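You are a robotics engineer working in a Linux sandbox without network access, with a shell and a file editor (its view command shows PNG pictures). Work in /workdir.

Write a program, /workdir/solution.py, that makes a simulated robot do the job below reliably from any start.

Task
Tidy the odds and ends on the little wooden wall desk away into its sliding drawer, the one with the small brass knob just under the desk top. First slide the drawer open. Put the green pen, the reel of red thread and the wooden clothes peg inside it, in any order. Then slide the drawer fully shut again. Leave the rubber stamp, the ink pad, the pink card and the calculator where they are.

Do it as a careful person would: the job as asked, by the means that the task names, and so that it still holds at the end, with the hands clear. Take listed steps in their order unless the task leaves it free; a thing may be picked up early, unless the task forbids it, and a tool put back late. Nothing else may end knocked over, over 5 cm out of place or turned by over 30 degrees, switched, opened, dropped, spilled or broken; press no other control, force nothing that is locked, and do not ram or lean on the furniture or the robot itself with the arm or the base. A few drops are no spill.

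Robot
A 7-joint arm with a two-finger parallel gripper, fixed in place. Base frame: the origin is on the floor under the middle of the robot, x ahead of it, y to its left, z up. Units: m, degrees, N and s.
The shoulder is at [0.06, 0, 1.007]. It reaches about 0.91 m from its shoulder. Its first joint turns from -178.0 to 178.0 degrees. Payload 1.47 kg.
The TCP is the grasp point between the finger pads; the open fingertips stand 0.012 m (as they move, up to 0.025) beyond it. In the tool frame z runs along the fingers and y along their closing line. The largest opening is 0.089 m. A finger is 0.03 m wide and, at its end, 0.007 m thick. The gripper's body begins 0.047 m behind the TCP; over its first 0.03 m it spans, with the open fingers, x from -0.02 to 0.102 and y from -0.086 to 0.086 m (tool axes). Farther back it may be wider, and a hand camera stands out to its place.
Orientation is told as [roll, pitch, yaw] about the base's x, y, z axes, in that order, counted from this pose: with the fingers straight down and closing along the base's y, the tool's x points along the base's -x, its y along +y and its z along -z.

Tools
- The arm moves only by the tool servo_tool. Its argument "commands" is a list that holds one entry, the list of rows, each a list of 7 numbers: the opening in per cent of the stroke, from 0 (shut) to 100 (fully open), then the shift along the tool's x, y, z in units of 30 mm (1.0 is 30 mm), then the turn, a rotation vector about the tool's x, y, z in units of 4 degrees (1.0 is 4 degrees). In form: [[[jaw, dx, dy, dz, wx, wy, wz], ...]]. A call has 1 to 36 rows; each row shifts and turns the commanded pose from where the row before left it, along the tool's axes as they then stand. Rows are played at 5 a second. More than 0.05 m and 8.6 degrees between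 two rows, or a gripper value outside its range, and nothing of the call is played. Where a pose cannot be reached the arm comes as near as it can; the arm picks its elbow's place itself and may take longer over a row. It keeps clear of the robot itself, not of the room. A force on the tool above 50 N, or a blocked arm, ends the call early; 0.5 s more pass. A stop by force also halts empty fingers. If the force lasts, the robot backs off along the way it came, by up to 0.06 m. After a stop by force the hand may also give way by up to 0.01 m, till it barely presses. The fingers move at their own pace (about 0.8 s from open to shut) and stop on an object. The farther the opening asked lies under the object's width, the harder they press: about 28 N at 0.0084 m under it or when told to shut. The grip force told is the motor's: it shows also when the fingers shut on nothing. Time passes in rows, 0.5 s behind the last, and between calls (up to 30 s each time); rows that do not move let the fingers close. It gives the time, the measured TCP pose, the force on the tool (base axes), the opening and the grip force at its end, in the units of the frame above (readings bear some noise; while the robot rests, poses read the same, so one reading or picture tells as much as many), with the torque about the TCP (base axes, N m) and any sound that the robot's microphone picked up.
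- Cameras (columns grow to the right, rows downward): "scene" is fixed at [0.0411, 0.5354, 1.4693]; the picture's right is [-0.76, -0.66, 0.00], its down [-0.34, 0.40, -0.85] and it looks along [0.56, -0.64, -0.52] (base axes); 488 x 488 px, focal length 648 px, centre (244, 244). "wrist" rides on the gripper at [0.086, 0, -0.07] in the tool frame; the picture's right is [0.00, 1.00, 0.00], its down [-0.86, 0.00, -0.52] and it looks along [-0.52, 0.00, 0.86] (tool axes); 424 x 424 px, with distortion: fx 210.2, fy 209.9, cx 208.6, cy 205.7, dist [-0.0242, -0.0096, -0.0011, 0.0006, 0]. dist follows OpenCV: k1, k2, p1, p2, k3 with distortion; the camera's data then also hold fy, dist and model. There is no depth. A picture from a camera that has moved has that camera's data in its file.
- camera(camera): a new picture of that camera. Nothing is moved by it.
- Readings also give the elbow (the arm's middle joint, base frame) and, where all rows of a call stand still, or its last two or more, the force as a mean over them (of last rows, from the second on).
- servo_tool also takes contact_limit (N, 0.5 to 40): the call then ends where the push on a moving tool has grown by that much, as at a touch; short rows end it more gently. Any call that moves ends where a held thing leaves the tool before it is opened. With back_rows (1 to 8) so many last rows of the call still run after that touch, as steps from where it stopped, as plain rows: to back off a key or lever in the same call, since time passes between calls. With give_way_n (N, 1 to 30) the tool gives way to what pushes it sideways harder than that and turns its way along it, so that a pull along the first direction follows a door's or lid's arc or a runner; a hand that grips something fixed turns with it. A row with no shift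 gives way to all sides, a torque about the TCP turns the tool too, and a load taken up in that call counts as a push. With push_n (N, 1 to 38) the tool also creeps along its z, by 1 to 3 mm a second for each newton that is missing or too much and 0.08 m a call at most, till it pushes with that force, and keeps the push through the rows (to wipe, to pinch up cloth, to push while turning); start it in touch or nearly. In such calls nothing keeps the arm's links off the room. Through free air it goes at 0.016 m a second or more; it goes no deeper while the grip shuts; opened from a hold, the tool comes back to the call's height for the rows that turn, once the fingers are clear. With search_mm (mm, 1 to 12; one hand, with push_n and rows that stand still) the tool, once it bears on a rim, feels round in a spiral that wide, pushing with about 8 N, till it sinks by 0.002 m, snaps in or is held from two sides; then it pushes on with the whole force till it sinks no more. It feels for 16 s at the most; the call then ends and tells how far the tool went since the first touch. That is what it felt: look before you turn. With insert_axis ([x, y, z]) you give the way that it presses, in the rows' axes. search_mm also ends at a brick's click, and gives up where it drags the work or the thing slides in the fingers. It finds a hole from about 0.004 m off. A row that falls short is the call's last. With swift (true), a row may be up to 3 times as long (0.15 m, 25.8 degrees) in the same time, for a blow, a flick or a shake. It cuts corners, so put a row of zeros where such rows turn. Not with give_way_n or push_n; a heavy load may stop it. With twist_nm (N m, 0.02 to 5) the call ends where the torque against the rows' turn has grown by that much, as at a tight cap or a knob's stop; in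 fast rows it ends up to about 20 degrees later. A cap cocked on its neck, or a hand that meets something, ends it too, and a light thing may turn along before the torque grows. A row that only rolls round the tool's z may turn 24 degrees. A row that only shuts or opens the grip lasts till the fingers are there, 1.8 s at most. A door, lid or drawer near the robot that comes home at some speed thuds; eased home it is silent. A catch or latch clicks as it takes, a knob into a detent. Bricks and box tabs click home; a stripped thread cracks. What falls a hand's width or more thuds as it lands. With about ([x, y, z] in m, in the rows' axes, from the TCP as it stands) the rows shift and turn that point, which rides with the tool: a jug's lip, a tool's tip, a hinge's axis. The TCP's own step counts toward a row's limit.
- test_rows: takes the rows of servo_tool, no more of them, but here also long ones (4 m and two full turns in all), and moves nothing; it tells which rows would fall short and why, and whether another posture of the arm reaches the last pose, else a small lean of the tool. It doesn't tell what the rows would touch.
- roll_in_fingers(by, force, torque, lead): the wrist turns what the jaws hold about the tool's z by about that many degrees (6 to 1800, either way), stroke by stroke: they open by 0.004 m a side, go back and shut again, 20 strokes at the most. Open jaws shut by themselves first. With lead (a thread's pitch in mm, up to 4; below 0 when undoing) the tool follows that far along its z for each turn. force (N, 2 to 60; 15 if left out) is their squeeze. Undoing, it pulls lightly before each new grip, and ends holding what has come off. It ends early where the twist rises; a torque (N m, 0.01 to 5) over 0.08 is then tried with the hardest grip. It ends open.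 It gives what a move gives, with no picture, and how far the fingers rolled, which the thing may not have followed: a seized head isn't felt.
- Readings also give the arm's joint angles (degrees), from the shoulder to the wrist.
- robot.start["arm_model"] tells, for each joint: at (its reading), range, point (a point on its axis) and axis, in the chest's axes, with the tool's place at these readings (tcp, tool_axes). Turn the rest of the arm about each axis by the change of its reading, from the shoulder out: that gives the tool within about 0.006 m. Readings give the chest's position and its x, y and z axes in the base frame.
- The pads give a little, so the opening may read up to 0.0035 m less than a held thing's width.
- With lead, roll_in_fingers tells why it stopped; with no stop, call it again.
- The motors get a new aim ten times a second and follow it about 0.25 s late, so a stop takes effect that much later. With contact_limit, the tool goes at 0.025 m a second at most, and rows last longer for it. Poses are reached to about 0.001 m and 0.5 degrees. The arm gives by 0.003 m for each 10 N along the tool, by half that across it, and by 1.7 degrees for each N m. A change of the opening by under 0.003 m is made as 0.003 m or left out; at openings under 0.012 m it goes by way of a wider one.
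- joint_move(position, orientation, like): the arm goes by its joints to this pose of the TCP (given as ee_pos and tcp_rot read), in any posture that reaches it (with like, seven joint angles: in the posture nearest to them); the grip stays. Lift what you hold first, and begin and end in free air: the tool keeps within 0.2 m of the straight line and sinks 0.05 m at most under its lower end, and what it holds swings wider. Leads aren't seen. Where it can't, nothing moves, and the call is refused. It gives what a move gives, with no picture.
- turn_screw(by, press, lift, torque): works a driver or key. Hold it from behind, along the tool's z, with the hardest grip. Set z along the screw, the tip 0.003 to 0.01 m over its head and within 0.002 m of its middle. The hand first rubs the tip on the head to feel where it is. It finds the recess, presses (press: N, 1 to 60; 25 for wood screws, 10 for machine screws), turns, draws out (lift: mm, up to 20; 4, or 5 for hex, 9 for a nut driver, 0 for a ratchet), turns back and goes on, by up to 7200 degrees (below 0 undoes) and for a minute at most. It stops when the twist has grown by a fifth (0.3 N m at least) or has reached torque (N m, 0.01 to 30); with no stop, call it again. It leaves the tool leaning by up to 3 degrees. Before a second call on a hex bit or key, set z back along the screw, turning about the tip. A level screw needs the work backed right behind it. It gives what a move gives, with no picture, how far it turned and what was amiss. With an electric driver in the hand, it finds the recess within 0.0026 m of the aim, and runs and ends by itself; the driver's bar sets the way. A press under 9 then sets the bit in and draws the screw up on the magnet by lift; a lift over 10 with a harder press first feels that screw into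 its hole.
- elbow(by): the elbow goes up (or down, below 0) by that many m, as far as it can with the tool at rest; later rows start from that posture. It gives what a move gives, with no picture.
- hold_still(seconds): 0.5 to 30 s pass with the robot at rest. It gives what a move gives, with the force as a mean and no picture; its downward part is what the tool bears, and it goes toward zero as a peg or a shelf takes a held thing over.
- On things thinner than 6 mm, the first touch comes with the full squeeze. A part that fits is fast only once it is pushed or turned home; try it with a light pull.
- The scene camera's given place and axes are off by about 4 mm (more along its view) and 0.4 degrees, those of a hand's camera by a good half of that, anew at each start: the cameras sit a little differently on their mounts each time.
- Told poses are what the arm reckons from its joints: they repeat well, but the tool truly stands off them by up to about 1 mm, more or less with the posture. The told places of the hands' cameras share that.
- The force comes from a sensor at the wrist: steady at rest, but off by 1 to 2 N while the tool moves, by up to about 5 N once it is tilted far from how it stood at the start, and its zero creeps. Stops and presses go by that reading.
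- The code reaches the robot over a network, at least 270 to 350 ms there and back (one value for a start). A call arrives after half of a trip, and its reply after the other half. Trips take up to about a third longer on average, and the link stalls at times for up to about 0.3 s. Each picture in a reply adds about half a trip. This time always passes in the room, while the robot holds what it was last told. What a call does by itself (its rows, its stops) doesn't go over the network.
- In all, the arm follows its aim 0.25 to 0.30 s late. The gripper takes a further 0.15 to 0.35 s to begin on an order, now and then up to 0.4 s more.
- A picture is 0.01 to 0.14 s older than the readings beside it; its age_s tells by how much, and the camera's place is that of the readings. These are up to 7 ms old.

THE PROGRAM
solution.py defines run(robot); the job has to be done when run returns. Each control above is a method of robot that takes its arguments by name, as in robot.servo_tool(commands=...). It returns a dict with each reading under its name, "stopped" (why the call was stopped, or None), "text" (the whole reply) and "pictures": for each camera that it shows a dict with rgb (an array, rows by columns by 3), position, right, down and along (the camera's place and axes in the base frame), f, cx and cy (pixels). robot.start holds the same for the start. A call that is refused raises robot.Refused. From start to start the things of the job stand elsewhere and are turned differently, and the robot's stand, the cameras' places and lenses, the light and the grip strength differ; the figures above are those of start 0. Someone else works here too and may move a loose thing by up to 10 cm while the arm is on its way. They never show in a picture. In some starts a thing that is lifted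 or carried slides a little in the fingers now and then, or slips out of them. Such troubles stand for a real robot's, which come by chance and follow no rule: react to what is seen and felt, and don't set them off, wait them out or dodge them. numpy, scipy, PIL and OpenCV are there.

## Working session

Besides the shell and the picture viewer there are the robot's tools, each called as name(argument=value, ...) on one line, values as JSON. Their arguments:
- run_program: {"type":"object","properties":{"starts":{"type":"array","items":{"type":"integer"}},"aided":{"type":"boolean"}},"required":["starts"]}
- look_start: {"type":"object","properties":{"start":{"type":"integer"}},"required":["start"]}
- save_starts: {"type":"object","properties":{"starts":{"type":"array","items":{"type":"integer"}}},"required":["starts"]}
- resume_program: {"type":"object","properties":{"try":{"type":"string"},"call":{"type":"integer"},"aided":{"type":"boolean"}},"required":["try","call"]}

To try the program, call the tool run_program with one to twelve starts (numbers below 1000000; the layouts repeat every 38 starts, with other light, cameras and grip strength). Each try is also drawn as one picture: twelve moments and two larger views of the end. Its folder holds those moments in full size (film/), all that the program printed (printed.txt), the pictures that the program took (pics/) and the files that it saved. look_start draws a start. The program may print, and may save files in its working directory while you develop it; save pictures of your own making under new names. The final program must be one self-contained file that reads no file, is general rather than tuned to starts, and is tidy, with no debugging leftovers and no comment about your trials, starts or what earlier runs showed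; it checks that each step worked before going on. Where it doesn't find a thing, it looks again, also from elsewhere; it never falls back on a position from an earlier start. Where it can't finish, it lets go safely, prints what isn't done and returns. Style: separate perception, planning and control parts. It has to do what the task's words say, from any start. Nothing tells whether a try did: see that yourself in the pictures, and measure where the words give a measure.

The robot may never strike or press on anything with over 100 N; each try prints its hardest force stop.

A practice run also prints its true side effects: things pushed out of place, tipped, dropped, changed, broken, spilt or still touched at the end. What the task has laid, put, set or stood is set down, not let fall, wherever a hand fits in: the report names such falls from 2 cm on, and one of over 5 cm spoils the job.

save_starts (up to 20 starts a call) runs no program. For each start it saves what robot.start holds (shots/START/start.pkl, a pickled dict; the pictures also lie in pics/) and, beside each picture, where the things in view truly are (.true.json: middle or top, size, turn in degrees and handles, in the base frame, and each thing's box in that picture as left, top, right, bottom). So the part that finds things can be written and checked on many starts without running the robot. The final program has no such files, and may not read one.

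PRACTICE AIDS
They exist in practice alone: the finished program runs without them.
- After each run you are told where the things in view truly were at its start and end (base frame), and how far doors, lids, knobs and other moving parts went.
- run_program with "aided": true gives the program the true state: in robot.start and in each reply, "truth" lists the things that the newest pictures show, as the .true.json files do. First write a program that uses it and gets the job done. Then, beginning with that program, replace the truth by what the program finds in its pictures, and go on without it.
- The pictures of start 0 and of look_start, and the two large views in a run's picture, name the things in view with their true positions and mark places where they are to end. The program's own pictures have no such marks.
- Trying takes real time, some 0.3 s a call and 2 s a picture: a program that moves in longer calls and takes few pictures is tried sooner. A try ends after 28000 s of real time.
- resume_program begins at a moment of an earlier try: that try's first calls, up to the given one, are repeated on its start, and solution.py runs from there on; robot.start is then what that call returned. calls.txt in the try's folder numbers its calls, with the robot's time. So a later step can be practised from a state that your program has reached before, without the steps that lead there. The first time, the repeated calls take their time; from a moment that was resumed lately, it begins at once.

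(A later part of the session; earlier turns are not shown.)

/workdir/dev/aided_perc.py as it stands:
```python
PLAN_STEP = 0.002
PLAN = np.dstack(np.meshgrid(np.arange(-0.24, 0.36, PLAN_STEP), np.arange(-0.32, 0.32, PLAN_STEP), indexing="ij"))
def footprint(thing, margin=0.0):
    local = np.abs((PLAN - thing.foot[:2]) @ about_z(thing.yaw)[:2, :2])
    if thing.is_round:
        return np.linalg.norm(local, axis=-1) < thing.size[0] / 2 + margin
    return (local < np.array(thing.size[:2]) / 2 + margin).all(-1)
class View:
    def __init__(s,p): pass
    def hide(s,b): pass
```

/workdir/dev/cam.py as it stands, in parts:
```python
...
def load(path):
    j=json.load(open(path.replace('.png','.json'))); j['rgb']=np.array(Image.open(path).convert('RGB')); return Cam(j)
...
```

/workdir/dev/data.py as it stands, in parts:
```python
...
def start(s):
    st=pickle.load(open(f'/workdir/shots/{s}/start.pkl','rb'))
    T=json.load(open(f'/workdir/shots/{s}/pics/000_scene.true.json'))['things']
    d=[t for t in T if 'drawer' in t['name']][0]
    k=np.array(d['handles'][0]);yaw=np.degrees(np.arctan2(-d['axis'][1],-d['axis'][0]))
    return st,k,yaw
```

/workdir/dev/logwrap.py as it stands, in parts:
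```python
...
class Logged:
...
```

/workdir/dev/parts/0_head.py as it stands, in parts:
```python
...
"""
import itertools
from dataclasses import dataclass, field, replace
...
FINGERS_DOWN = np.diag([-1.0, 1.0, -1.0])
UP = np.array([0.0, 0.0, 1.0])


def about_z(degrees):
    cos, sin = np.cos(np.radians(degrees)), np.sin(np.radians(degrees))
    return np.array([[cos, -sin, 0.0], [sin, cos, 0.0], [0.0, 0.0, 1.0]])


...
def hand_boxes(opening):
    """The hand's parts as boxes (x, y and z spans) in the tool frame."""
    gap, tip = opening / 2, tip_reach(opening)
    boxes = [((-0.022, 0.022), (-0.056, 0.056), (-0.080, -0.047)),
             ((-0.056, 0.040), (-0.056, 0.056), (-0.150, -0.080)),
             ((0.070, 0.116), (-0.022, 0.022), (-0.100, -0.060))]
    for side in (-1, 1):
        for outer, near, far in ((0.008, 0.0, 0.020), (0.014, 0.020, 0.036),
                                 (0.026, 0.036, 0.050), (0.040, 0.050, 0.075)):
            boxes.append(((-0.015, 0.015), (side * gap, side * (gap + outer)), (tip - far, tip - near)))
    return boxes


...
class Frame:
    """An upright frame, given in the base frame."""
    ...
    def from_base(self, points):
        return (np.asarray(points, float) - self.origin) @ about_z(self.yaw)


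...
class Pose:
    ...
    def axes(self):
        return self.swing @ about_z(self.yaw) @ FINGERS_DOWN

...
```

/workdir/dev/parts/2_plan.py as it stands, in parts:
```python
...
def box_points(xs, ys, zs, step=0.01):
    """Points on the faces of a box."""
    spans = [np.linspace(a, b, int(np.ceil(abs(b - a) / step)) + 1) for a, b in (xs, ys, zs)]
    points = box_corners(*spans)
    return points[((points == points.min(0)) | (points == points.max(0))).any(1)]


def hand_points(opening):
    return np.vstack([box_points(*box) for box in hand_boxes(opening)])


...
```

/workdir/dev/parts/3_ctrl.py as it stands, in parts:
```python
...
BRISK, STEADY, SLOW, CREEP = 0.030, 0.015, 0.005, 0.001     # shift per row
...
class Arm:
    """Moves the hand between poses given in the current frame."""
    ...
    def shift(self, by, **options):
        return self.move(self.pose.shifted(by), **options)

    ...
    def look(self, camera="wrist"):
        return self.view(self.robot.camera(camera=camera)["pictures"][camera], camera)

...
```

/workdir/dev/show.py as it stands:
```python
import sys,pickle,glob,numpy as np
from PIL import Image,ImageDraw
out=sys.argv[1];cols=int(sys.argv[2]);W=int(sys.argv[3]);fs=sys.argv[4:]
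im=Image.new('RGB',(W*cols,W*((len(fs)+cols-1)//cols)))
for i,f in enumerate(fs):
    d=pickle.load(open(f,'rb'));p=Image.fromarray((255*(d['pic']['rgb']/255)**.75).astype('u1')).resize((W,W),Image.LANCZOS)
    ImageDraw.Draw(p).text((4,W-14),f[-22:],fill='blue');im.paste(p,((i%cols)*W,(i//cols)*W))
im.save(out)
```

```bash
cd /workdir; ls runs/006_start14; python3 dev/show.py /tmp/a.png 5 380 runs/006_start14/c*.pkl; cat runs/006_start14/log.txt | cut -c1-260 | sed -n 25,60p
```

```text
c003.pkl
c005.pkl
c007.pkl
c025.pkl
c028.pkl
c030.pkl
c033.pkl
c036.pkl
c044.pkl
c047.pkl
c049.pkl
c052.pkl
c055.pkl
c064.pkl
c067.pkl
c069.pkl
c072.pkl
c075.pkl
c084.pkl
c087.pkl
c090.pkl
c108.pkl
c110.pkl
calls.txt
film
film.png
log.txt
pics
printed.txt
solution.py
25 <module>/run/look camera wrist
26 run/shift/move 51.3 p [0.4015, 0.0728, 0.9272] [-12.3, 0.3, 0.6] F [0.1, 0.0, -0.2] o 0.0464 q [20, -18, -1, 141, -14, 61, -155]  
27 <module>/run/move 54.2 p [0.5671, 0.0699, 0.9944] [-0.3, 0.4, -10.1] F [-0.2, 0.1, 0.2] o 0.0884 q [15, 8, -8, 103, 1, 70, -163]  
28 <module>/run/look camera wrist
29 <module>/run/move 56.2 p [0.6365, 0.0691, 1.0351] [2.6, -12.0, -11.6] F [-0.1, 0.1, 0.4] o 0.0884 q [14, 10, -8, 97, 0, 61, -162]  
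30 <module>/run/look camera wrist
31 <module>/run/can_reach test every row is in reach
grasp pen Grasp(pose=Pose(position=array([ 0.063     , -0.1       ,  0.09088852]), yaw=np.float64(-80.0), lean=array([ 0., -0.,  0.])), opening=0.040999999999999995)
32 <module>/run/move 60.6 p [0.6703, -0.0301, 0.9416] [0.1, 0.2, -79.9] F [-0.2, -0.5, 0.6] o 0.0403 q [11, 30, -18, 82, 10, 70, -109]  
33 <module>/run/look camera wrist
hover truth Thing(name='pen', foot=array([ 0.063, -0.1  ,  0.065]), yaw=np.float64(-80.0), size=(0.142, 0.011, 0.01))
34 <module>/run/move 64.0 p [0.6705, -0.0297, 0.8928] [-0.1, -0.2, -79.8] F [0.0, -0.1, 0.2] o 0.0403 q [11, 32, -18, 86, 10, 63, -109]  
35 <module>/run/move 67.2 p [0.6704, -0.0298, 0.8841] [-0.1, -0.2, -80.3] F [-0.4, -0.4, 0.9] o 0.0403 q [11, 33, -17, 87, 10, 62, -109] stopped in row 12: the force on the tool changed by as much as was ask 
36 <module>/run/look camera wrist
touch height 0.00014249840696277383
37 run/shift/move 68.8 p [0.6704, -0.0297, 0.8861] [-0.1, -0.2, -80.3] F [-0.1, -0.7, -0.3] o 0.0403 q [11, 33, -17, 87, 10, 62, -108]  
38 <module>/run/grip 70.4 p [0.6704, -0.0293, 0.8858] [0.0, -0.1, -80.3] F [-0.2, -0.3, 0.1] o 0.0101 q [11, 33, -17, 87, 10, 62, -109]  
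goal Pose(position=array([-0.08992876, -0.1143774 , -0.0072    ]), yaw=-90.0, lean=array([ 8.23681499e-18, -1.00000000e-01,  0.00000000e+00])) lift 0.01800000000000007
39 <module>/run/move 73.2 p [0.67, -0.0305, 0.9047] [0.0, -0.1, -80.3] F [-0.2, -0.1, -0.4] o 0.0101 q [10, 31, -17, 86, 10, 64, -108]  
40 <module>/run/move 76.8 p [0.5173, -0.0438, 0.9035] [-0.1, -0.2, -89.9] F [-0.2, -0.3, -0.1] o 0.0101 q [15, 3, -20, 125, 1, 53, -96]  
41 <module>/run/move 81.2 p [0.5174, -0.0441, 0.8251] [0.0, 0.0, -90.0] F [-0.1, -0.1, 0.0] o 0.0095 q [13, 11, -19, 130, 6, 40, -100] stopped in row 18: the force on the tool changed by as much as was ask 
42 <module>/run/grip 82.7 p [0.5169, -0.0437, 0.8255] [0.1, 0.0, -90.0] F [-0.1, -0.2, 0.0] o 0.0223 q [13, 11, -19, 130, 5, 40, -99]  
43 run/shift/move 84.6 p [0.517, -0.0439, 0.8758] [0.1, -0.1, -90.0] F [0.0, -0.3, 0.2] o 0.0223 q [14, 5, -19, 127, 2, 48, -97]  
44 <module>/run/look camera wrist
45 <module>/run/move 86.7 p [0.5167, -0.0433, 0.9548] [0.1, -0.1, -90.0] F [0.0, 0.0, 0.1] o 0.0223 q [13, -2, -19, 121, -1, 61, -95]  
46 <module>/run/move 89.6 p [0.5671, 0.0696, 0.9947] [0.0, -0.1, -10.2] F [-0.1, -0.3, -0.1] o 0.0884 q [18, 7, -10, 104, 1, 69, -163]  
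47 <module>/run/look camera wrist
48 <module>/run/move 91.5 p [0.6374, 0.0699, 1.0348] [2.4, -11.3, -11.4] F [-0.1, -0.4, 0.1] o 0.0884 q [16, 11, -10, 96, 1, 62, -162]  
49 <module>/run/look camera wrist
50 <module>/run/can_reach test every row is in reach
grasp clothes peg Grasp(pose=Pose(position=array([0.063     , 0.1       , 0.09094315]), yaw=np.float64(-180.00000000000003), lean=array([0., 0., 0.])), opening=0.043)
51 <module>/run/move 99.0 p [0.6707, 0.1699, 0.9424] [0.1, 0.5, -179.8] F [-0.4, -0.4, 0.0] o 0.0428 q [35, 37, -29, 74, 17, 73, 6]  
52 <module>/run/look camera wrist
hover truth Thing(name='clothes peg', foot=array([0.063, 0.1  , 0.065]), yaw=np.float64(0.0), size=(0.072, 0.013, 0.01))
53 <module>/run/move 102.4 p [0.6691, 0.1697, 0.8939] [-0.1, -0.1, -179.8] F [-0.6, -0.6, -0.1] o 0.0428 q [35, 39, -28, 79, 18, 67, 5]  
54 <module>/run/move 105.8 p [0.6706, 0.1698, 0.8841] [0.0, -0.1, 179.7] F [-0.5, -0.6, 0.4] o 0.0428 q [35, 39, -27, 79, 19, 66, 6] stopped in row 13: the force on the tool changed by as much as was ask 
```

View /tmp/a.png

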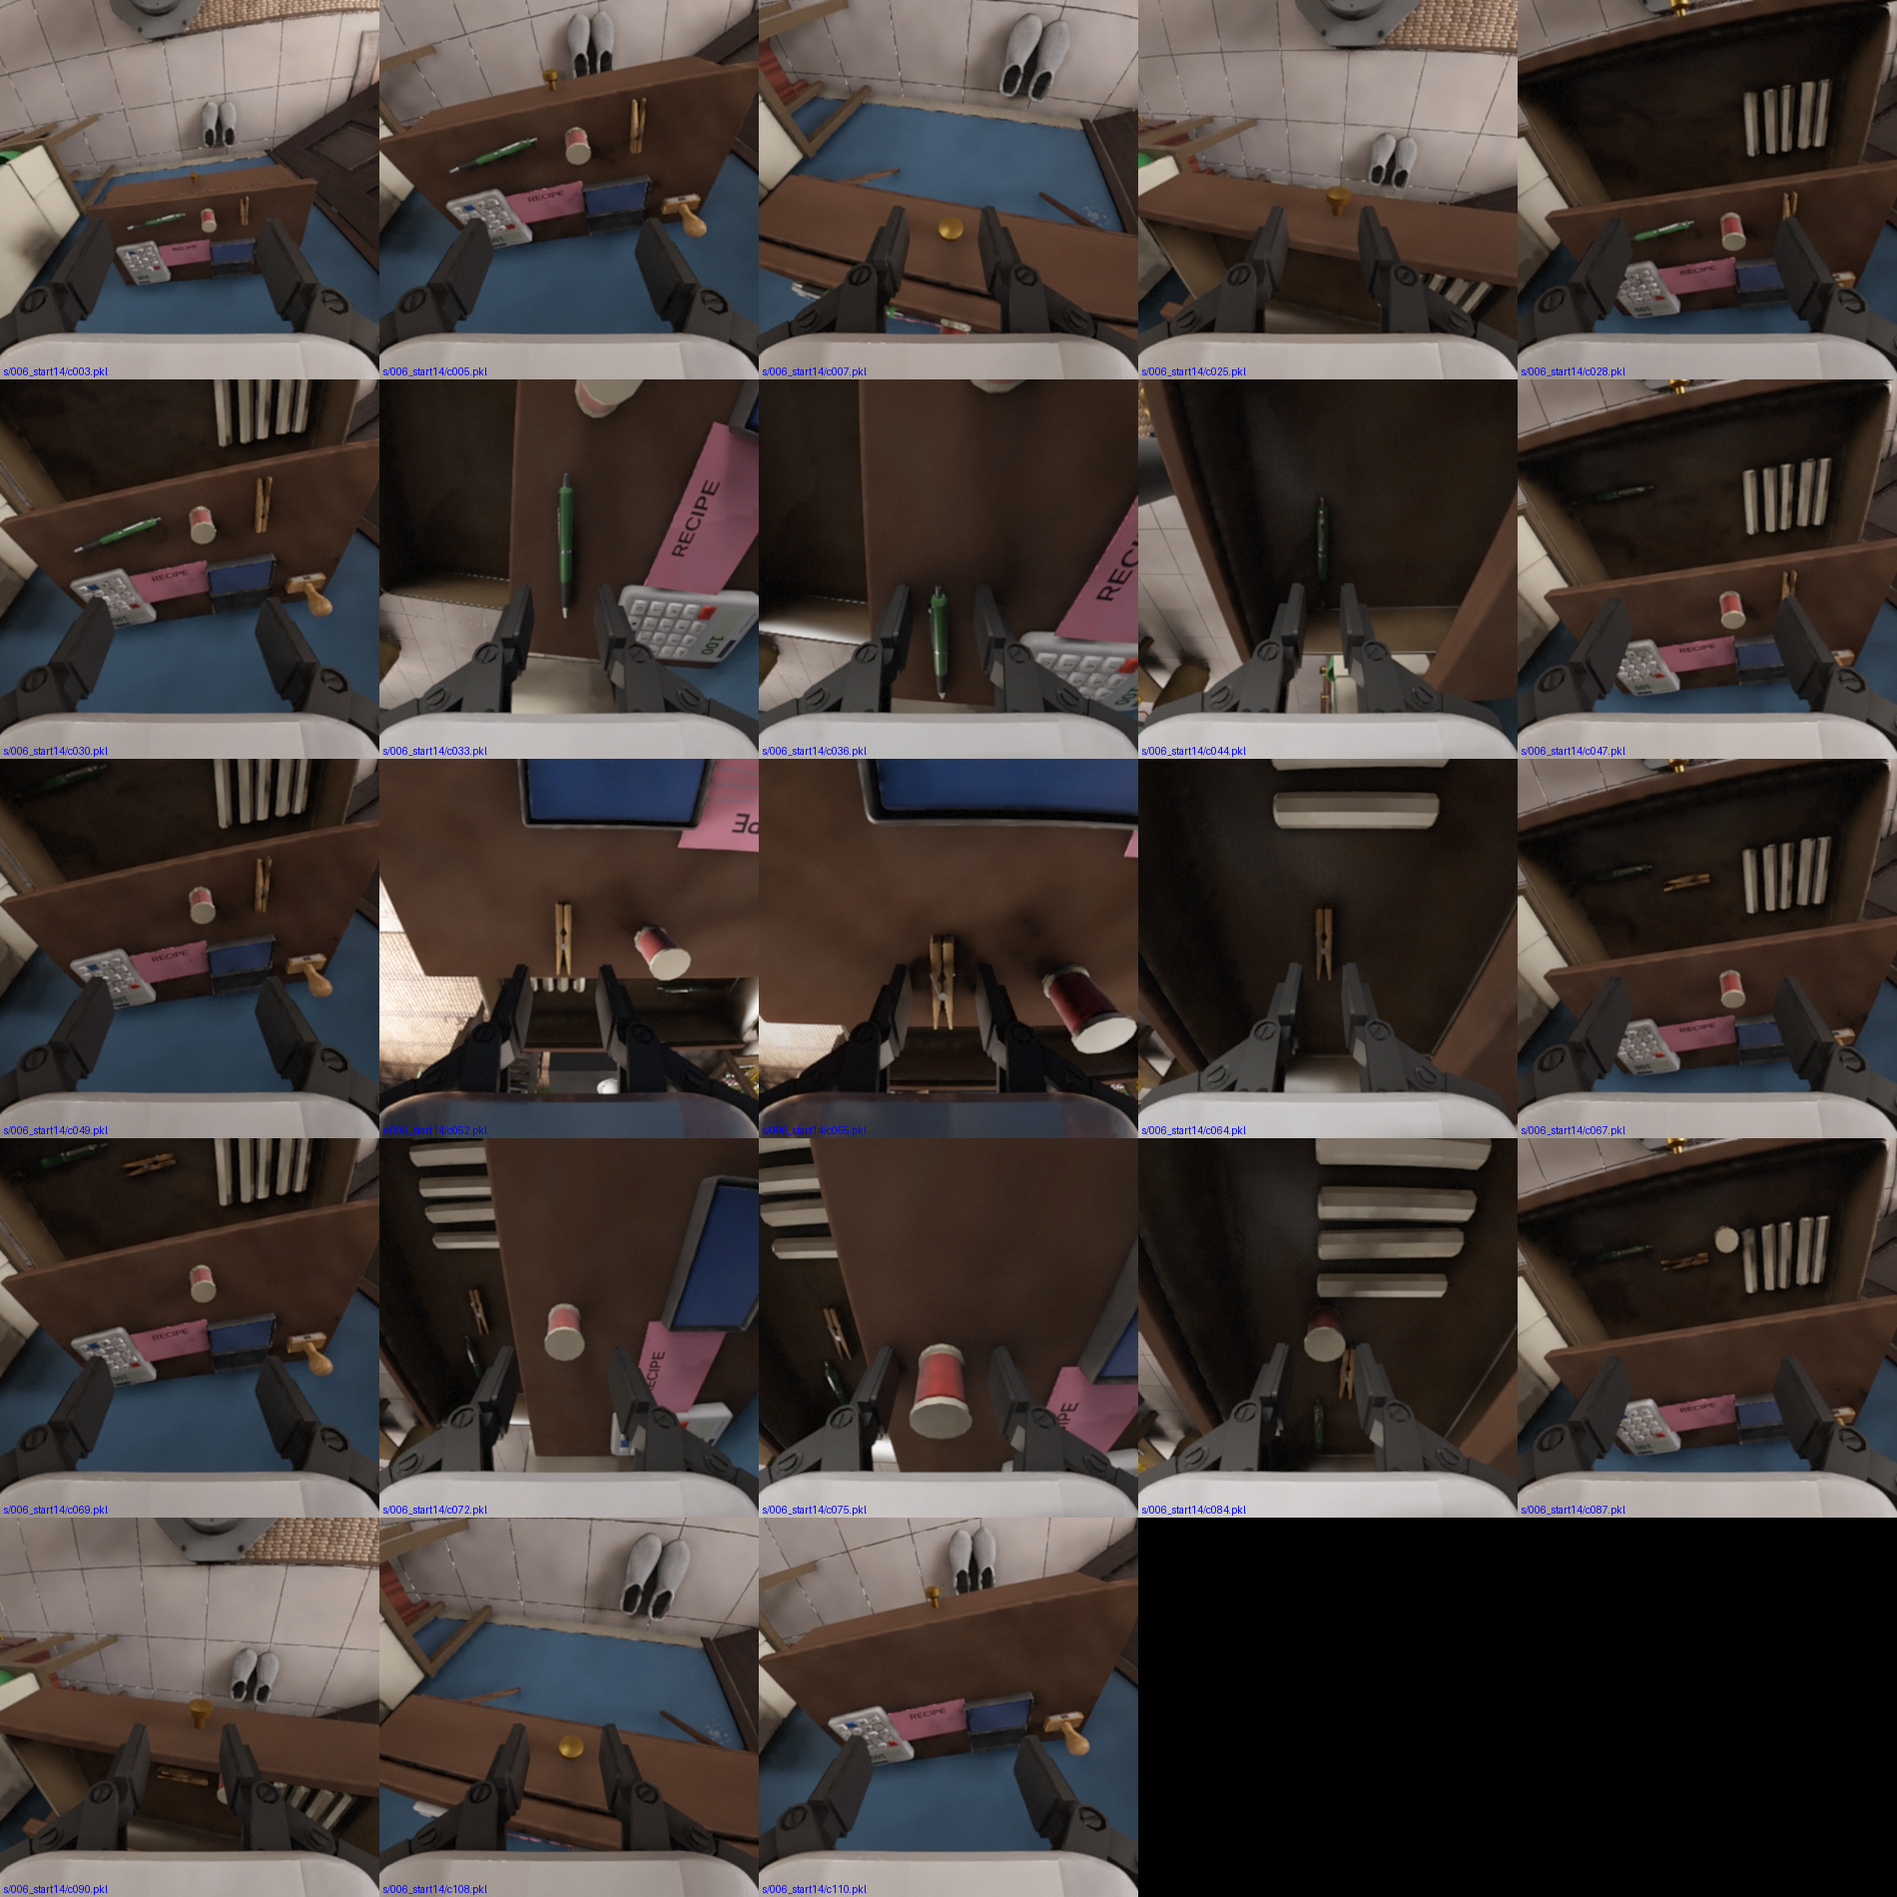

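```bash
cd /workdir; sed -n 34,46p runs/006_start14/calls.txt | cut -c1-160; cp solution.py dev/solution_aided_backup.py
cat > dev/probe_job.py <<'EOF'
def run(robot):
    robot=Logged(robot); arm=Arm(robot); arm.jaw=0
    arm.look(); arm.look('scene')
    print([ (t['name'],t['centre'],t.get('tilt'),t.get('yaw'),t.get('foot_top_z')) for t in robot.truth if t['name']=='pen'])
    for i in range(6):
        arm.shift(-UP*0.01,step=SLOW,guard=8); arm.look()
        print(arm.reading['ee_pos'],arm.reading['contact_force'],arm.reading['moment'],arm.opening,arm.reading['stopped'])
        print([ (t['name'],t['centre'],t.get('tilt'),t.get('yaw'),t.get('foot_top_z')) for t in robot.truth if t['name']=='pen'])
EOF
cat dev/parts/0_head.py dev/aided_perc.py dev/parts/2_plan.py dev/parts/3_ctrl.py dev/logwrap.py dev/probe_job.py > solution.py
```

```text
34 64.0 s servo_tool
35 67.2 s servo_tool
36 67.5 s camera
37 68.8 s servo_tool
38 70.4 s servo_tool
39 73.2 s servo_tool
40 76.8 s servo_tool
41 81.2 s servo_tool
42 82.7 s servo_tool
43 84.6 s servo_tool
44 84.9 s camera
45 86.7 s servo_tool
46 89.6 s servo_tool
```

resume_program(try="006_start14", call=41, aided=true)

```text
start 14: the program ran to its end; ended at 95 s after 14 calls; force stops 0; side effects: order pen is still touched; picture: runs/007_start14/film.png
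truly, at the start (base frame, m): order desk drawer middle [0.723, 0.07, 0.782], slid to 0.0 (shut 0.0, open 0.203); pen middle [0.67, -0.03, 0.865], turned -80.0 degrees; thread reel middle [0.67, 0.09, 0.88], turned 0.0 degrees; clothes peg middle [0.67, 0.17, 0.865], turned 0.0 degrees
truly, at the end (base frame, m): order desk drawer middle [0.532, 0.07, 0.782], slid to 0.1914 (shut 0.0, open 0.203); pen middle [0.517, -0.09, 0.802], turned -90.0 degrees; order desk drawer top [0.556, 0.07, 0.762], turned 0.0 degrees; thread reel middle [0.67, 0.09, 0.88], turned 0.0 degrees; clothes peg middle [0.67, 0.17, 0.865], turned 0.0 degrees; white candle middle [0.566, 0.145, 0.771], turned 0.0 degrees; index card middle [0.785, 0.025, 0.867], turned 90.0 degrees; calculator middle [0.81, -0.09, 0.87], turned -84.0 degrees; ink pad middle [0.83, 0.14, 0.868], turned -90.0 degrees
truly, parts that move: order desk drawer slides from 0 (shut) to 203 (open) mm: 0 at the start, 0 to 191.4 on the way, 191.4 at the end; ceiling fan regulator turns from 0 (shut) to 240 (open) degrees: 0 at the start, 0 to 0 on the way, 0 at the end
[('pen', [0.517, -0.096, 0.824], 56, -90.0, [0.796, 0.852])]
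[0.5172, -0.0437, 0.8169] [0.2, -0.6, 2.2] [-0.16, 0.0, 0.02] 0.0095 None
[('pen', [0.517, -0.095, 0.818], 56, -90.0, [0.787, 0.848])]
[0.5171, -0.044, 0.8069] [-0.1, -0.4, 2.9] [-0.25, -0.01, 0.0] 0.0095 None
[('pen', [0.516, -0.093, 0.812], 58, -90.0, [0.776, 0.849])]
[0.5171, -0.0438, 0.7969] [-0.1, -0.2, 2.5] [-0.19, -0.03, 0.0] 0.0095 None
[('pen', [0.517, -0.091, 0.806], 59, -90.0, [0.765, 0.848])]
[0.5173, -0.0437, 0.7898] [-0.5, 0.0, 1.6] [0.08, -0.03, -0.01] 0.0095 stopped in row 3: the force on the tool changed by as much as was asked; the commanded pose now lies on the row's line, as far along as the tool got
[('pen', [0.516, -0.09, 0.802], 60, -90.0, [0.757, 0.846])]
[0.5177, -0.0437, 0.7898] [-0.7, -0.4, 0.8] [0.07, -0.03, 0.0] 0.0095 stopped in row 3: the force on the tool changed by as much as was asked; the commanded pose now lies on the row's line, as far along as the tool got
[('pen', [0.517, -0.09, 0.802], 60, -90.0, [0.757, 0.846])]
[0.5178, -0.0437, 0.7898] [-0.8, -0.4, 1.0] [0.08, -0.02, 0.0] 0.0095 stopped in row 3: the force on the tool changed by as much as was asked; the commanded pose now lies on the row's line, as far along as the tool got
[('pen', [0.517, -0.09, 0.802], 60, -90.0, [0.757, 0.846])]
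```

```bash
cd /workdir; ls runs/007_start14; python3 dev/show.py /tmp/a.png 4 480 runs/007_start14/c*.pkl; python3 - <<'EOF'
import pickle,glob
for f in sorted(glob.glob('/workdir/runs/007_start14/c*.pkl'))[:2]:
    d=pickle.load(open(f,'rb'))
    for t in d['truth']:
        if t['name']=='pen': print(t)
EOF
```

```text
c001.pkl
c002.pkl
c004.pkl
c006.pkl
c008.pkl
c010.pkl
c012.pkl
c014.pkl
calls.txt
film
film.png
log.txt
pics
printed.txt
solution.py
{'name': 'pen', 'centre': [0.517, -0.096, 0.824], 'size': [0.142, 0.012, 0.01], 'yaw': -90.0, 'tilt': 56, 'foot_top_z': [0.796, 0.852]}
{'name': 'pen', 'centre': [0.517, -0.096, 0.824], 'size': [0.142, 0.012, 0.01], 'yaw': -90.0, 'tilt': 56, 'foot_top_z': [0.796, 0.852]}
```

View /tmp/a.png

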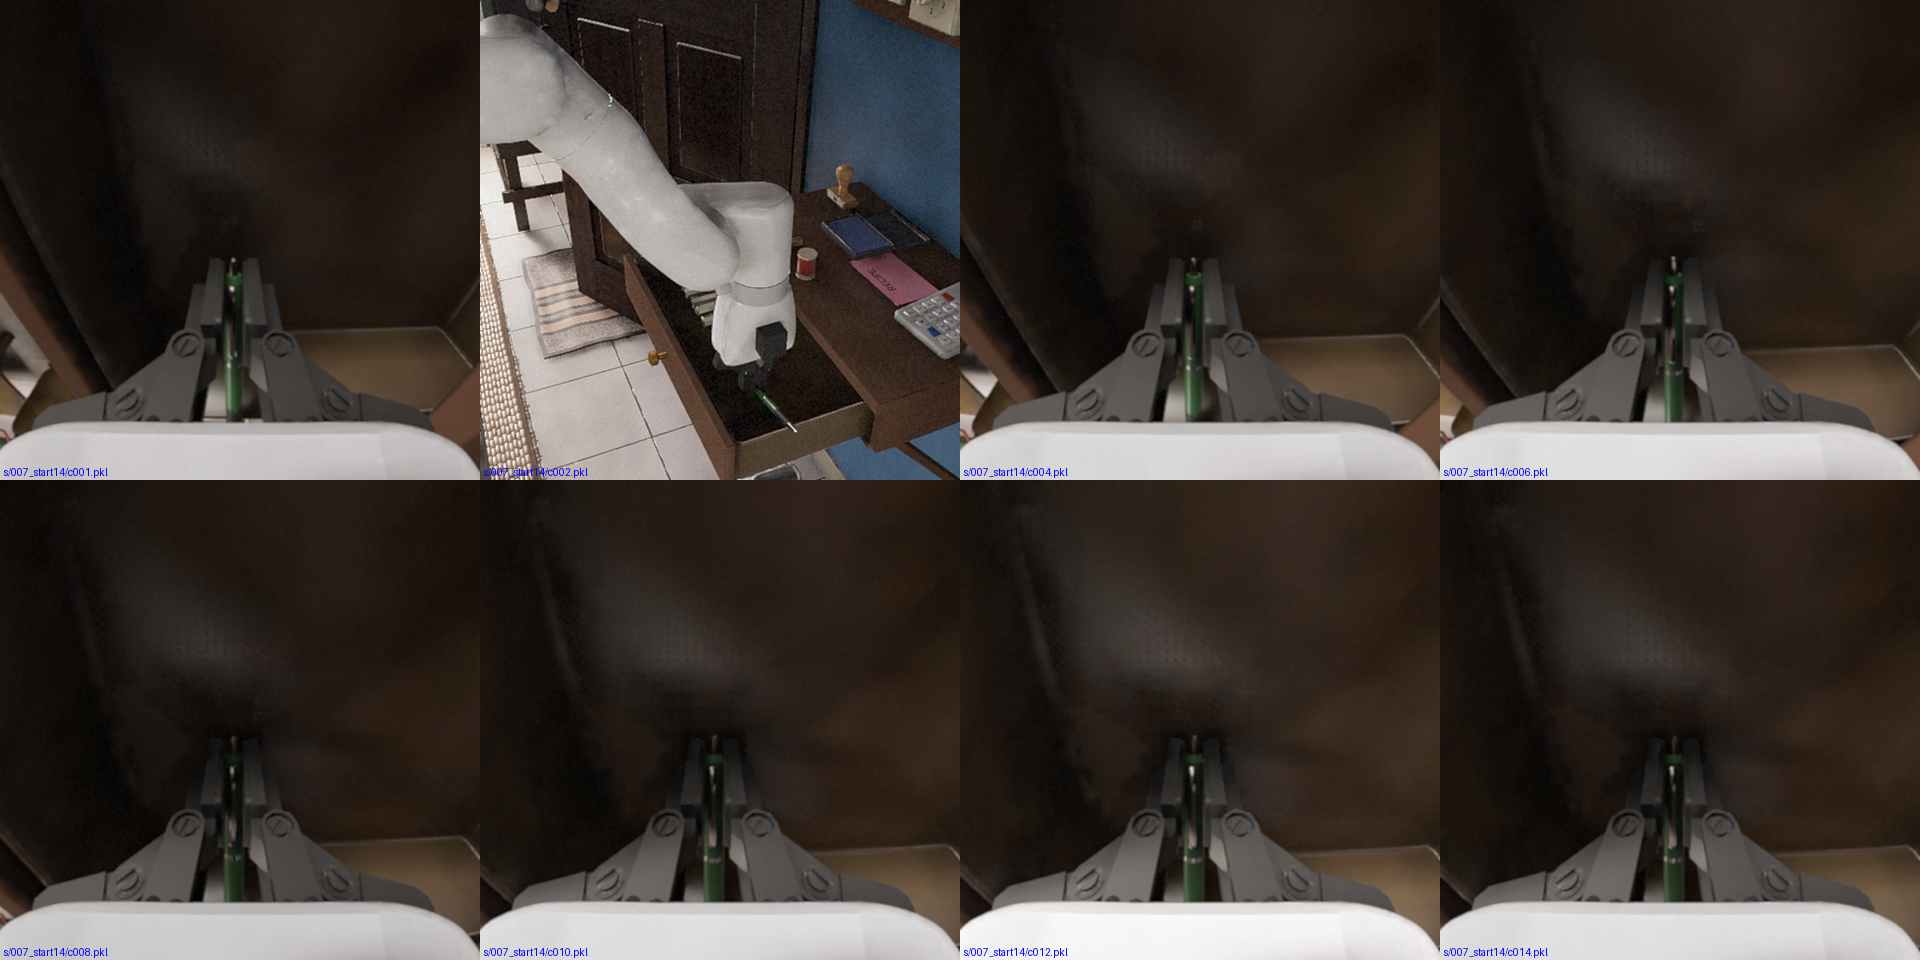

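```bash
cd /workdir; python3 - <<'EOF'
import pickle,glob
for r in sorted(glob.glob('/workdir/runs/00[56]*')):
    last={}
    print(r)
    for f in sorted(glob.glob(r+'/c*.pkl')):
        d=pickle.load(open(f,'rb'))
        for t in d['truth']:
            if t['name'] in('pen','thread reel','clothes peg','calculator','index card','ink pad','rubber stamp'):
                v=(t['centre'],t['yaw'],t.get('tilt'))
                if t['name'] in last and last[t['name']]!=v: print('   ',f[-8:],t['name'],last[t['name']],'->',v, 'tcp',d['reading']['ee_pos'])
                last[t['name']]=v
EOF
```

```text
/workdir/runs/005_start0
    c039.pkl pen ([0.72, -0.08, 0.865], -80.0, 0) -> ([0.719, -0.08, 0.865], -80.0, 2) tcp [0.7202, -0.08, 0.8866]
    c042.pkl pen ([0.719, -0.08, 0.865], -80.0, 2) -> ([0.565, -0.095, 0.883], -90.0, 2) tcp [0.5666, -0.0953, 0.9045]
    c047.pkl pen ([0.565, -0.095, 0.883], -90.0, 2) -> ([0.565, -0.096, 0.767], -90.0, 0) tcp [0.5662, -0.0955, 0.8376]
    c064.pkl clothes peg ([0.72, 0.12, 0.865], 0.0, 0) -> ([0.602, -0.001, 0.883], -90.0, 0) tcp [0.6022, -0.0009, 0.9034]
    c069.pkl clothes peg ([0.602, -0.001, 0.883], -90.0, 0) -> ([0.6, 0.0, 0.767], -90.0, 0) tcp [0.6005, 0.0009, 0.8386]
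    c083.pkl thread reel ([0.72, 0.04, 0.88], 0.0, 0) -> ([0.719, 0.04, 0.88], 0.0, 0) tcp [0.7201, 0.0413, 0.8872]
    c086.pkl thread reel ([0.719, 0.04, 0.88], 0.0, 0) -> ([0.571, 0.059, 0.898], 0.0, 0) tcp [0.5716, 0.0606, 0.9053]
    c091.pkl thread reel ([0.571, 0.059, 0.898], 0.0, 0) -> ([0.571, 0.06, 0.782], 0.0, 0) tcp [0.5715, 0.0605, 0.8394]
    c114.pkl pen ([0.565, -0.096, 0.767], -90.0, 0) -> ([0.756, -0.096, 0.767], -90.0, 0) tcp [0.5977, 0.021, 0.8359]
    c114.pkl thread reel ([0.571, 0.06, 0.782], 0.0, 0) -> ([0.762, 0.06, 0.782], 0.0, 0) tcp [0.5977, 0.021, 0.8359]
    c114.pkl clothes peg ([0.6, 0.0, 0.767], -90.0, 0) -> ([0.791, 0.0, 0.767], -90.0, 0) tcp [0.5977, 0.021, 0.8359]
/workdir/runs/005_start7
    c039.pkl pen ([0.347, -0.459, 0.865], -125.0, 0) -> ([0.347, -0.46, 0.865], -125.0, 0) tcp [0.3477, -0.4588, 0.8855]
    c042.pkl pen ([0.347, -0.46, 0.865], -125.0, 0) -> ([0.228, -0.363, 0.883], -135.0, 1) tcp [0.2295, -0.3625, 0.9036]
    c047.pkl pen ([0.228, -0.363, 0.883], -135.0, 1) -> ([0.229, -0.363, 0.767], -135.0, 0) tcp [0.2302, -0.3626, 0.8378]
    c061.pkl clothes peg ([0.488, -0.318, 0.865], -45.0, 0) -> ([0.489, -0.318, 0.865], -45.0, 0) tcp [0.4883, -0.318, 0.8859]
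    c064.pkl clothes peg ([0.489, -0.318, 0.865], -45.0, 0) -> ([0.322, -0.32, 0.883], -135.0, 0) tcp [0.3214, -0.3205, 0.9033]
    c069.pkl clothes peg ([0.322, -0.32, 0.883], -135.0, 0) -> ([0.324, -0.32, 0.767], -135.0, 0) tcp [0.3222, -0.3201, 0.8391]
    c083.pkl thread reel ([0.431, -0.375, 0.88], -45.0, 0) -> ([0.432, -0.375, 0.88], -45.0, 0) tcp [0.4315, -0.3748, 0.8868]
    c086.pkl thread reel ([0.432, -0.375, 0.88], -45.0, 0) -> ([0.321, -0.271, 0.899], 26.0, 0) tcp [0.3206, -0.2706, 0.9052]
    c091.pkl thread reel ([0.321, -0.271, 0.899], 26.0, 0) -> ([0.321, -0.271, 0.782], 25.0, 0) tcp [0.3207, -0.2708, 0.839]
/workdir/runs/005_start9
    c042.pkl pen ([0.72, 0.07, 0.865], -80.0, 0) -> ([0.567, 0.055, 0.883], -90.0, 0) tcp [0.568, 0.0557, 0.9034]
    c047.pkl pen ([0.567, 0.055, 0.883], -90.0, 0) -> ([0.566, 0.056, 0.767], -90.0, 0) tcp [0.5675, 0.0574, 0.8378]
    c062.pkl clothes peg ([0.72, 0.27, 0.865], 0.0, 0) -> ([0.72, 0.272, 0.865], 1.0, 2) tcp [0.717, 0.2687, 0.8885]
    c065.pkl clothes peg ([0.72, 0.272, 0.865], 1.0, 2) -> ([0.602, 0.151, 0.884], -90.0, 2) tcp [0.6007, 0.1537, 0.9073]
    c070.pkl clothes peg ([0.602, 0.151, 0.884], -90.0, 2) -> ([0.602, 0.15, 0.767], -90.0, 0) tcp [0.601, 0.1527, 0.8406]
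    c084.pkl thread reel ([0.72, 0.19, 0.88], 0.0, 0) -> ([0.719, 0.19, 0.88], 0.0, 0) tcp [0.7192, 0.1901, 0.8852]
    c087.pkl thread reel ([0.719, 0.19, 0.88], 0.0, 0) -> ([0.571, 0.211, 0.897], 1.0, 0) tcp [0.5721, 0.2102, 0.9027]
    c092.pkl thread reel ([0.571, 0.211, 0.897], 1.0, 0) -> ([0.572, 0.211, 0.782], 1.0, 0) tcp [0.5718, 0.211, 0.8372]
    c115.pkl pen ([0.566, 0.056, 0.767], -90.0, 0) -> ([0.757, 0.056, 0.767], -90.0, 0) tcp [0.5974, 0.1705, 0.8357]
    c115.pkl thread reel ([0.572, 0.211, 0.782], 1.0, 0) -> ([0.762, 0.211, 0.782], 1.0, 0) tcp [0.5974, 0.1705, 0.8357]
    c115.pkl clothes peg ([0.602, 0.15, 0.767], -90.0, 0) -> ([0.792, 0.15, 0.767], -90.0, 0) tcp [0.5974, 0.1705, 0.8357]
/workdir/runs/006_start12
    c045.pkl pen ([0.72, -0.08, 0.865], -80.0, 0) -> ([0.569, -0.094, 0.767], -90.0, 0) tcp [0.5694, -0.0949, 0.8377]
    c065.pkl clothes peg ([0.72, 0.12, 0.865], 0.0, 0) -> ([0.6, 0.004, 0.767], 90.0, 0) tcp [0.5991, 0.0056, 0.8371]
    c085.pkl thread reel ([0.72, 0.04, 0.88], 0.0, 0) -> ([0.566, 0.06, 0.782], 1.0, 0) tcp [0.5655, 0.0599, 0.8372]
    c109.pkl pen ([0.569, -0.094, 0.767], -90.0, 0) -> ([0.761, -0.094, 0.767], -90.0, 0) tcp [0.5982, 0.0221, 0.8349]
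    c109.pkl thread reel ([0.566, 0.06, 0.782], 1.0, 0) -> ([0.758, 0.06, 0.782], 1.0, 0) tcp [0.5982, 0.0221, 0.8349]
    c109.pkl clothes peg ([0.6, 0.004, 0.767], 90.0, 0) -> ([0.791, 0.004, 0.767], 90.0, 0) tcp [0.5982, 0.0221, 0.8349]
/workdir/runs/006_start14
    c036.pkl pen ([0.67, -0.03, 0.865], -80.0, 0) -> ([0.676, -0.084, 0.865], -80.0, 0) tcp [0.6704, -0.0298, 0.8841]
    c044.pkl pen ([0.676, -0.084, 0.865], -80.0, 0) -> ([0.516, -0.066, 0.768], -90.0, 54) tcp [0.517, -0.0439, 0.8758]
    c064.pkl clothes peg ([0.67, 0.17, 0.865], 0.0, 0) -> ([0.547, 0.047, 0.767], 90.0, 0) tcp [0.5471, 0.0496, 0.839]
    c084.pkl thread reel ([0.67, 0.09, 0.88], 0.0, 0) -> ([0.524, 0.11, 0.782], 0.0, 0) tcp [0.5224, 0.1091, 0.839]
    c108.pkl pen ([0.516, -0.066, 0.768], -90.0, 54) -> ([0.707, -0.066, 0.768], -90.0, 54) tcp [0.5476, 0.0721, 0.8351]
    c108.pkl thread reel ([0.524, 0.11, 0.782], 0.0, 0) -> ([0.715, 0.11, 0.782], 0.0, 0) tcp [0.5476, 0.0721, 0.8351]
    c108.pkl clothes peg ([0.547, 0.047, 0.767], 90.0, 0) -> ([0.739, 0.047, 0.767], 90.0, 0) tcp [0.5476, 0.0721, 0.8351]
/workdir/runs/006_start17
    c045.pkl pen ([0.424, 0.382, 0.865], -35.0, 0) -> ([0.327, 0.261, 0.767], -45.0, 0) tcp [0.3266, 0.2617, 0.8387]
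    c065.pkl clothes peg ([0.283, 0.523, 0.865], 45.0, 0) -> ([0.285, 0.355, 0.767], -45.0, 0) tcp [0.2845, 0.3553, 0.838]
    c085.pkl thread reel ([0.339, 0.467, 0.88], 45.0, 0) -> ([0.222, 0.376, 0.782], 45.0, 0) tcp [0.2217, 0.376, 0.8392]
    c109.pkl pen ([0.327, 0.261, 0.767], -45.0, 0) -> ([0.462, 0.397, 0.767], -45.0, 0) tcp [0.2662, 0.3683, 0.8351]
    c109.pkl thread reel ([0.222, 0.376, 0.782], 45.0, 0) -> ([0.357, 0.512, 0.782], 45.0, 0) tcp [0.2662, 0.3683, 0.8351]
    c109.pkl clothes peg ([0.285, 0.355, 0.767], -45.0, 0) -> ([0.42, 0.49, 0.767], -45.0, 0) tcp [0.2662, 0.3683, 0.8351]
/workdir/runs/006_start4
    c036.pkl pen ([0.67, 0.07, 0.865], -80.0, 0) -> ([0.686, -0.001, 0.865], -80.0, 0) tcp [0.6696, 0.0701, 0.8843]
    c045.pkl pen ([0.686, -0.001, 0.865], -80.0, 0) -> ([0.519, 0.039, 0.767], -90.0, 0) tcp [0.5195, 0.0552, 0.8373]
    c065.pkl clothes peg ([0.67, 0.27, 0.865], 0.0, 0) -> ([0.549, 0.15, 0.767], -90.0, 0) tcp [0.5497, 0.1489, 0.8381]
    c085.pkl thread reel ([0.67, 0.19, 0.88], 0.0, 0) -> ([0.545, 0.21, 0.782], 11.0, 0) tcp [0.5455, 0.2086, 0.8369]
    c109.pkl pen ([0.519, 0.039, 0.767], -90.0, 0) -> ([0.711, 0.039, 0.767], -90.0, 0) tcp [0.5477, 0.1724, 0.8379]
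    c109.pkl thread reel ([0.545, 0.21, 0.782], 11.0, 0) -> ([0.737, 0.21, 0.782], 11.0, 0) tcp [0.5477, 0.1724, 0.8379]
    c109.pkl clothes peg ([0.549, 0.15, 0.767], -90.0, 0) -> ([0.741, 0.15, 0.767], -90.0, 0) tcp [0.5477, 0.1724, 0.8379]
/workdir/runs/006_start7
    c047.pkl pen ([0.347, -0.459, 0.865], -125.0, 0) -> ([0.227, -0.361, 0.766], -135.0, 36) tcp [0.2286, -0.3624, 0.9302]
    c067.pkl clothes peg ([0.488, -0.318, 0.865], -45.0, 0) -> ([0.317, -0.319, 0.767], 45.0, 0) tcp [0.3171, -0.3167, 0.839]
    c087.pkl thread reel ([0.431, -0.375, 0.88], -45.0, 0) -> ([0.343, -0.257, 0.782], -45.0, 0) tcp [0.3424, -0.2562, 0.8374]
    c112.pkl pen ([0.227, -0.361, 0.766], -135.0, 36) -> ([0.362, -0.496, 0.766], -135.0, 36) tcp [0.3289, -0.3039, 0.836]
    c112.pkl thread reel ([0.343, -0.257, 0.782], -45.0, 0) -> ([0.479, -0.393, 0.782], -45.0, 0) tcp [0.3289, -0.3039, 0.836]
    c112.pkl clothes peg ([0.317, -0.319, 0.767], 45.0, 0) -> ([0.453, -0.454, 0.767], 45.0, 0) tcp [0.3289, -0.3039, 0.836]
/workdir/runs/006_start8
    c045.pkl pen ([0.72, -0.08, 0.865], -80.0, 0) -> ([0.566, -0.095, 0.767], -90.0, 0) tcp [0.5677, -0.0938, 0.8385]
    c065.pkl clothes peg ([0.72, 0.12, 0.865], 0.0, 0) -> ([0.601, 0.001, 0.767], 90.0, 0) tcp [0.6011, 0.0002, 0.8383]
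    c085.pkl thread reel ([0.72, 0.04, 0.88], 0.0, 0) -> ([0.591, 0.059, 0.782], 0.0, 0) tcp [0.5914, 0.0587, 0.8379]
    c109.pkl pen ([0.566, -0.095, 0.767], -90.0, 0) -> ([0.758, -0.095, 0.767], -90.0, 0) tcp [0.5979, 0.022, 0.8347]
    c109.pkl thread reel ([0.591, 0.059, 0.782], 0.0, 0) -> ([0.783, 0.059, 0.782], 0.0, 0) tcp [0.5979, 0.022, 0.8347]
    c109.pkl clothes peg ([0.601, 0.001, 0.767], 90.0, 0) -> ([0.793, 0.001, 0.767], 90.0, 0) tcp [0.5979, 0.022, 0.8347]
```

```bash
cd /workdir; cat > dev/parts/1a_view.py <<'EOF'
# ======================================================================================
# Perception
# ======================================================================================

PLAN_STEP = 0.002
PLAN = np.dstack(np.meshgrid(np.arange(-0.24, 0.36, PLAN_STEP), np.arange(-0.32, 0.32, PLAN_STEP),
                             indexing="ij"))


class View:
    """A picture and its camera.

    Colours are held as logarithms, which change little with the light: redness (red over green),
    yellowness (green over blue) and brightness."""

    def __init__(self, picture):
        self.position = np.array(picture["position"], float)
        self.axes = np.array([picture["right"], picture["down"], picture["along"]], float)
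        self.focal = np.array([picture["f"], picture.get("fy", picture["f"])])
        self.centre = np.array([picture["cx"], picture["cy"]])
        self.distortion = np.array(picture.get("dist", np.zeros(5)), float)
        rgb = cv2.GaussianBlur(np.asarray(picture["rgb"], np.float32), (0, 0), 0.8) + 4.0
        red, green, blue = np.moveaxis(rgb, -1, 0)
        self.colour = np.log(np.dstack([red / green, green / blue, rgb.mean(-1)]))
        self.clear = np.ones(rgb.shape[:2], np.float32)

    def within(self, frame):
        """The same view with the camera's place told in this frame instead of the base frame."""
        view = copy.copy(self)
        view.position, view.axes = frame.from_base(self.position), self.axes @ about_z(frame.yaw)
        return view

    def project(self, points):
        """The pixels of the points; far outside the picture for points out of the lens's field."""
        x, y, depth = np.moveaxis((np.asarray(points, float) - self.position) @ self.axes.T, -1, 0)
        inside = np.hypot(x, y) < 1.7 * depth
        x, y = np.where(inside, [x, y], 0.0) / np.where(inside, depth, 1.0)
        k1, k2, p1, p2, k3 = self.distortion
        r2 = x * x + y * y
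        radial = 1 + r2 * (k1 + r2 * (k2 + r2 * k3))
        bent = np.stack([x * radial + 2 * p1 * x * y + p2 * (r2 + 2 * x * x),
                         y * radial + 2 * p2 * x * y + p1 * (r2 + 2 * y * y)], -1)
        return np.where(inside[..., None], bent * self.focal + self.centre, -1000.0)

    def ray(self, pixel):
        level = cv2.undistortPoints(((pixel - self.centre) / self.focal).reshape(1, 1, 2),
                                    np.eye(3), self.distortion)
        ray = np.append(level, 1.0) @ self.axes
        return ray / np.linalg.norm(ray)

    def hide(self, solids):
        """Leave out what lies behind these convex solids, each given by points."""
        for solid in solids:
            pixels = self.project(solid)
            pixels = pixels[pixels[:, 0] > -1000]
            if len(pixels):
                cv2.fillConvexPoly(self.clear, cv2.convexHull(np.rint(pixels).astype(np.int32)), 0.0)

    def sample(self, layer, places, z):
        """A layer of the picture at a grid of places at this height; zero where nothing is seen."""
        pixels = self.project(np.dstack([places, np.full(places.shape[:2], z)])).astype(np.float32)
        clear = self.clear if layer.ndim == 2 else self.clear[..., None]
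        return cv2.remap((layer * clear).astype(np.float32), pixels, None, cv2.INTER_LINEAR)

    def sees(self, places, z):
        return self.sample(self.clear, places, z) > 0.99
EOF
sed -i 's/^import itertools/import copy\nimport itertools/' dev/parts/0_head.py
cat > dev/ds.py <<'EOF'
import pickle,glob,os,sys,json
import numpy as np
from PIL import Image,ImageDraw
def build(*parts):
    g={'__name__':'sol'}
    import types
    m=types.ModuleType('sol'); sys.modules['sol']=m
    exec(compile(''.join(open('/workdir/dev/parts/'+p).read()+'\n\n' for p in parts),'sol','exec'),m.__dict__)
    return m
def true_frame(S,s):
    from data import start
    st,k,yaw=start(s)
    return S.Frame(k+S.about_z(yaw)[:,0]*0.003,yaw)
def mkview(S,d):
    v=S.View(d['pic']); r=d['reading']
    if d['cam']=='wrist':
        A=S.Rotation.from_euler('xyz',r['tcp_rot'],degrees=True).as_matrix()@S.FINGERS_DOWN
        v.hide([S.box_points(*b)@A.T+r['ee_pos'] for b in S.hand_boxes(r['opening'])])
    return v
def shots(S,pat='/workdir/runs/00[56]*'):
    for r in sorted(glob.glob(pat)):
        s=int(r.split('start')[1]); F=true_frame(S,s); last={}; out=0
        for f in sorted(glob.glob(r+'/c*.pkl')):
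            d=pickle.load(open(f,'rb'))
            if d['cam']!='wrist': continue
            v=mkview(S,d); T={}
            for t in d['truth'] or []:
                if t['name'] in S.SIZES: T[t['name']]=dict(c=F.from_base(t['centre']),yaw=t['yaw']-F.yaw,tilt=t.get('tilt'))
                if 'drawer' in t['name'] and 'handles' in t: out=-F.from_base(t['handles'][0])[0]-0.003
            yield dict(name=f.split('runs/')[1][:-4],start=s,frame=F,base=v,view=v.within(F),T=T,out=out,tcp=F.from_base(d['reading']['ee_pos']),d=d)
EOF
cat > dev/t6.py <<'EOF'
from ds import *
import cv2
S=build('0_head.py','1a_view.py','2_plan.py')
np.set_printoptions(precision=2,suppress=True,linewidth=200)
tiles={n:[] for n in S.SIZES}; masks=[]
for i,s in enumerate(shots(S)):
    v=s['view']
    if s['start']==14:
        im=(255*(s['d']['pic']['rgb']/255)**.6).astype('u1'); im[v.clear==0]=im[v.clear==0]//2+[60,0,0]; masks.append(cv2.resize(im,(300,300)))
    for n,t in s['T'].items():
        if t['c'][0]>0.014 and t['c'][2]<0.03: continue
        L={'pen':.09,'clothes peg':.05,'thread reel':.05}[n]
        g=np.dstack(np.meshgrid(np.arange(-L,L,L/90),np.arange(-L/4 if n!='thread reel' else -L/2,L/4 if n!='thread reel' else L/2,L/90)))@S.about_z(t['yaw'])[:2,:2].T+t['c'][:2]
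        z=t['c'][2]+(0.02 if n=='thread reel' else 0.003)
        if v.sees(g,z).mean()<.3: continue
        im=v.sample(s['d']['pic']['rgb'].astype('f4'),g,z); im=(255*(im/255)**.6).astype('u1').copy()
        cv2.putText(im,s['name'][9:],(0,9),0,.3,(255,255,0)); tiles[n].append(im)
def grid(L,c):
    L=L+[L[0]*0]*(-len(L)%c); return np.vstack([np.hstack(L[i:i+c]) for i in range(0,len(L),c)])
for n in tiles: print(n,len(tiles[n])); Image.fromarray(grid(tiles[n],10)).save(f'/tmp/{n.split()[-1]}.png')
Image.fromarray(grid(masks[:18],6)).save('/tmp/mask.png')
EOF
cd dev; python3 t6.py
```

```text
pen 19
clothes peg 1
thread reel 0Traceback (most recent call last):
  File "/workdir/dev/t6.py", line 20, in <module>
    for n in tiles: print(n,len(tiles[n])); Image.fromarray(grid(tiles[n],10)).save(f'/tmp/{n.split()[-1]}.png')
                                                            ~~~~^^^^^^^^^^^^^
  File "/workdir/dev/t6.py", line 19, in grid
    L=L+[L[0]*0]*(-len(L)%c); return np.vstack([np.hstack(L[i:i+c]) for i in range(0,len(L),c)])
         ~^^^
IndexError: list index out of range
```

View /tmp/pen.png

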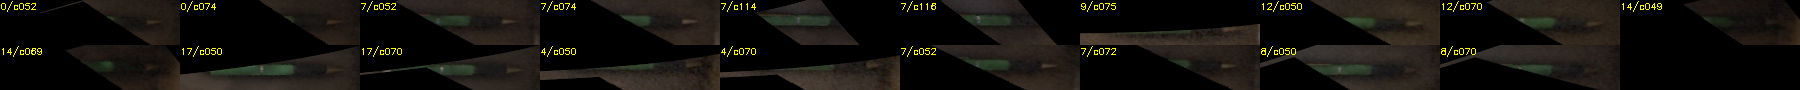

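View /tmp/mask.png

```text
The path /tmp/mask.png does not exist. Please provide a valid path.
```

```bash
cd /workdir/dev; python3 - <<'EOF'
import re
p='parts/0_head.py'; s=open(p).read()
s=s.replace('''    boxes = [((-0.022, 0.022), (-0.056, 0.056), (-0.080, -0.047)),
             ((-0.056, 0.040), (-0.056, 0.056), (-0.150, -0.080)),
             ((0.070, 0.116), (-0.022, 0.022), (-0.100, -0.060))]
''','''    boxes = [((-0.022, 0.022), (-0.056, 0.056), (-0.080, -0.047)),
             ((-0.056, 0.040), (-0.056, 0.056), (-0.150, -0.080))]
''').replace('''UP = np.array([0.0, 0.0, 1.0])
''','''CAMERA_BOX = ((0.070, 0.116), (-0.022, 0.022), (-0.100, -0.060))
UP = np.array([0.0, 0.0, 1.0])
''').replace("The hand's parts as boxes (x, y and z spans) in the tool frame.","The hand's body and fingers as boxes (x, y and z spans) in the tool frame.")
open(p,'w').write(s)
p='parts/2_plan.py'; s=open(p).read()
s=s.replace("for box in hand_boxes(opening)])","for box in hand_boxes(opening) + [CAMERA_BOX]])")
open(p,'w').write(s)
EOF
python3 t6.py
```

```text
pen 178
clothes peg 158
thread reel 155
```

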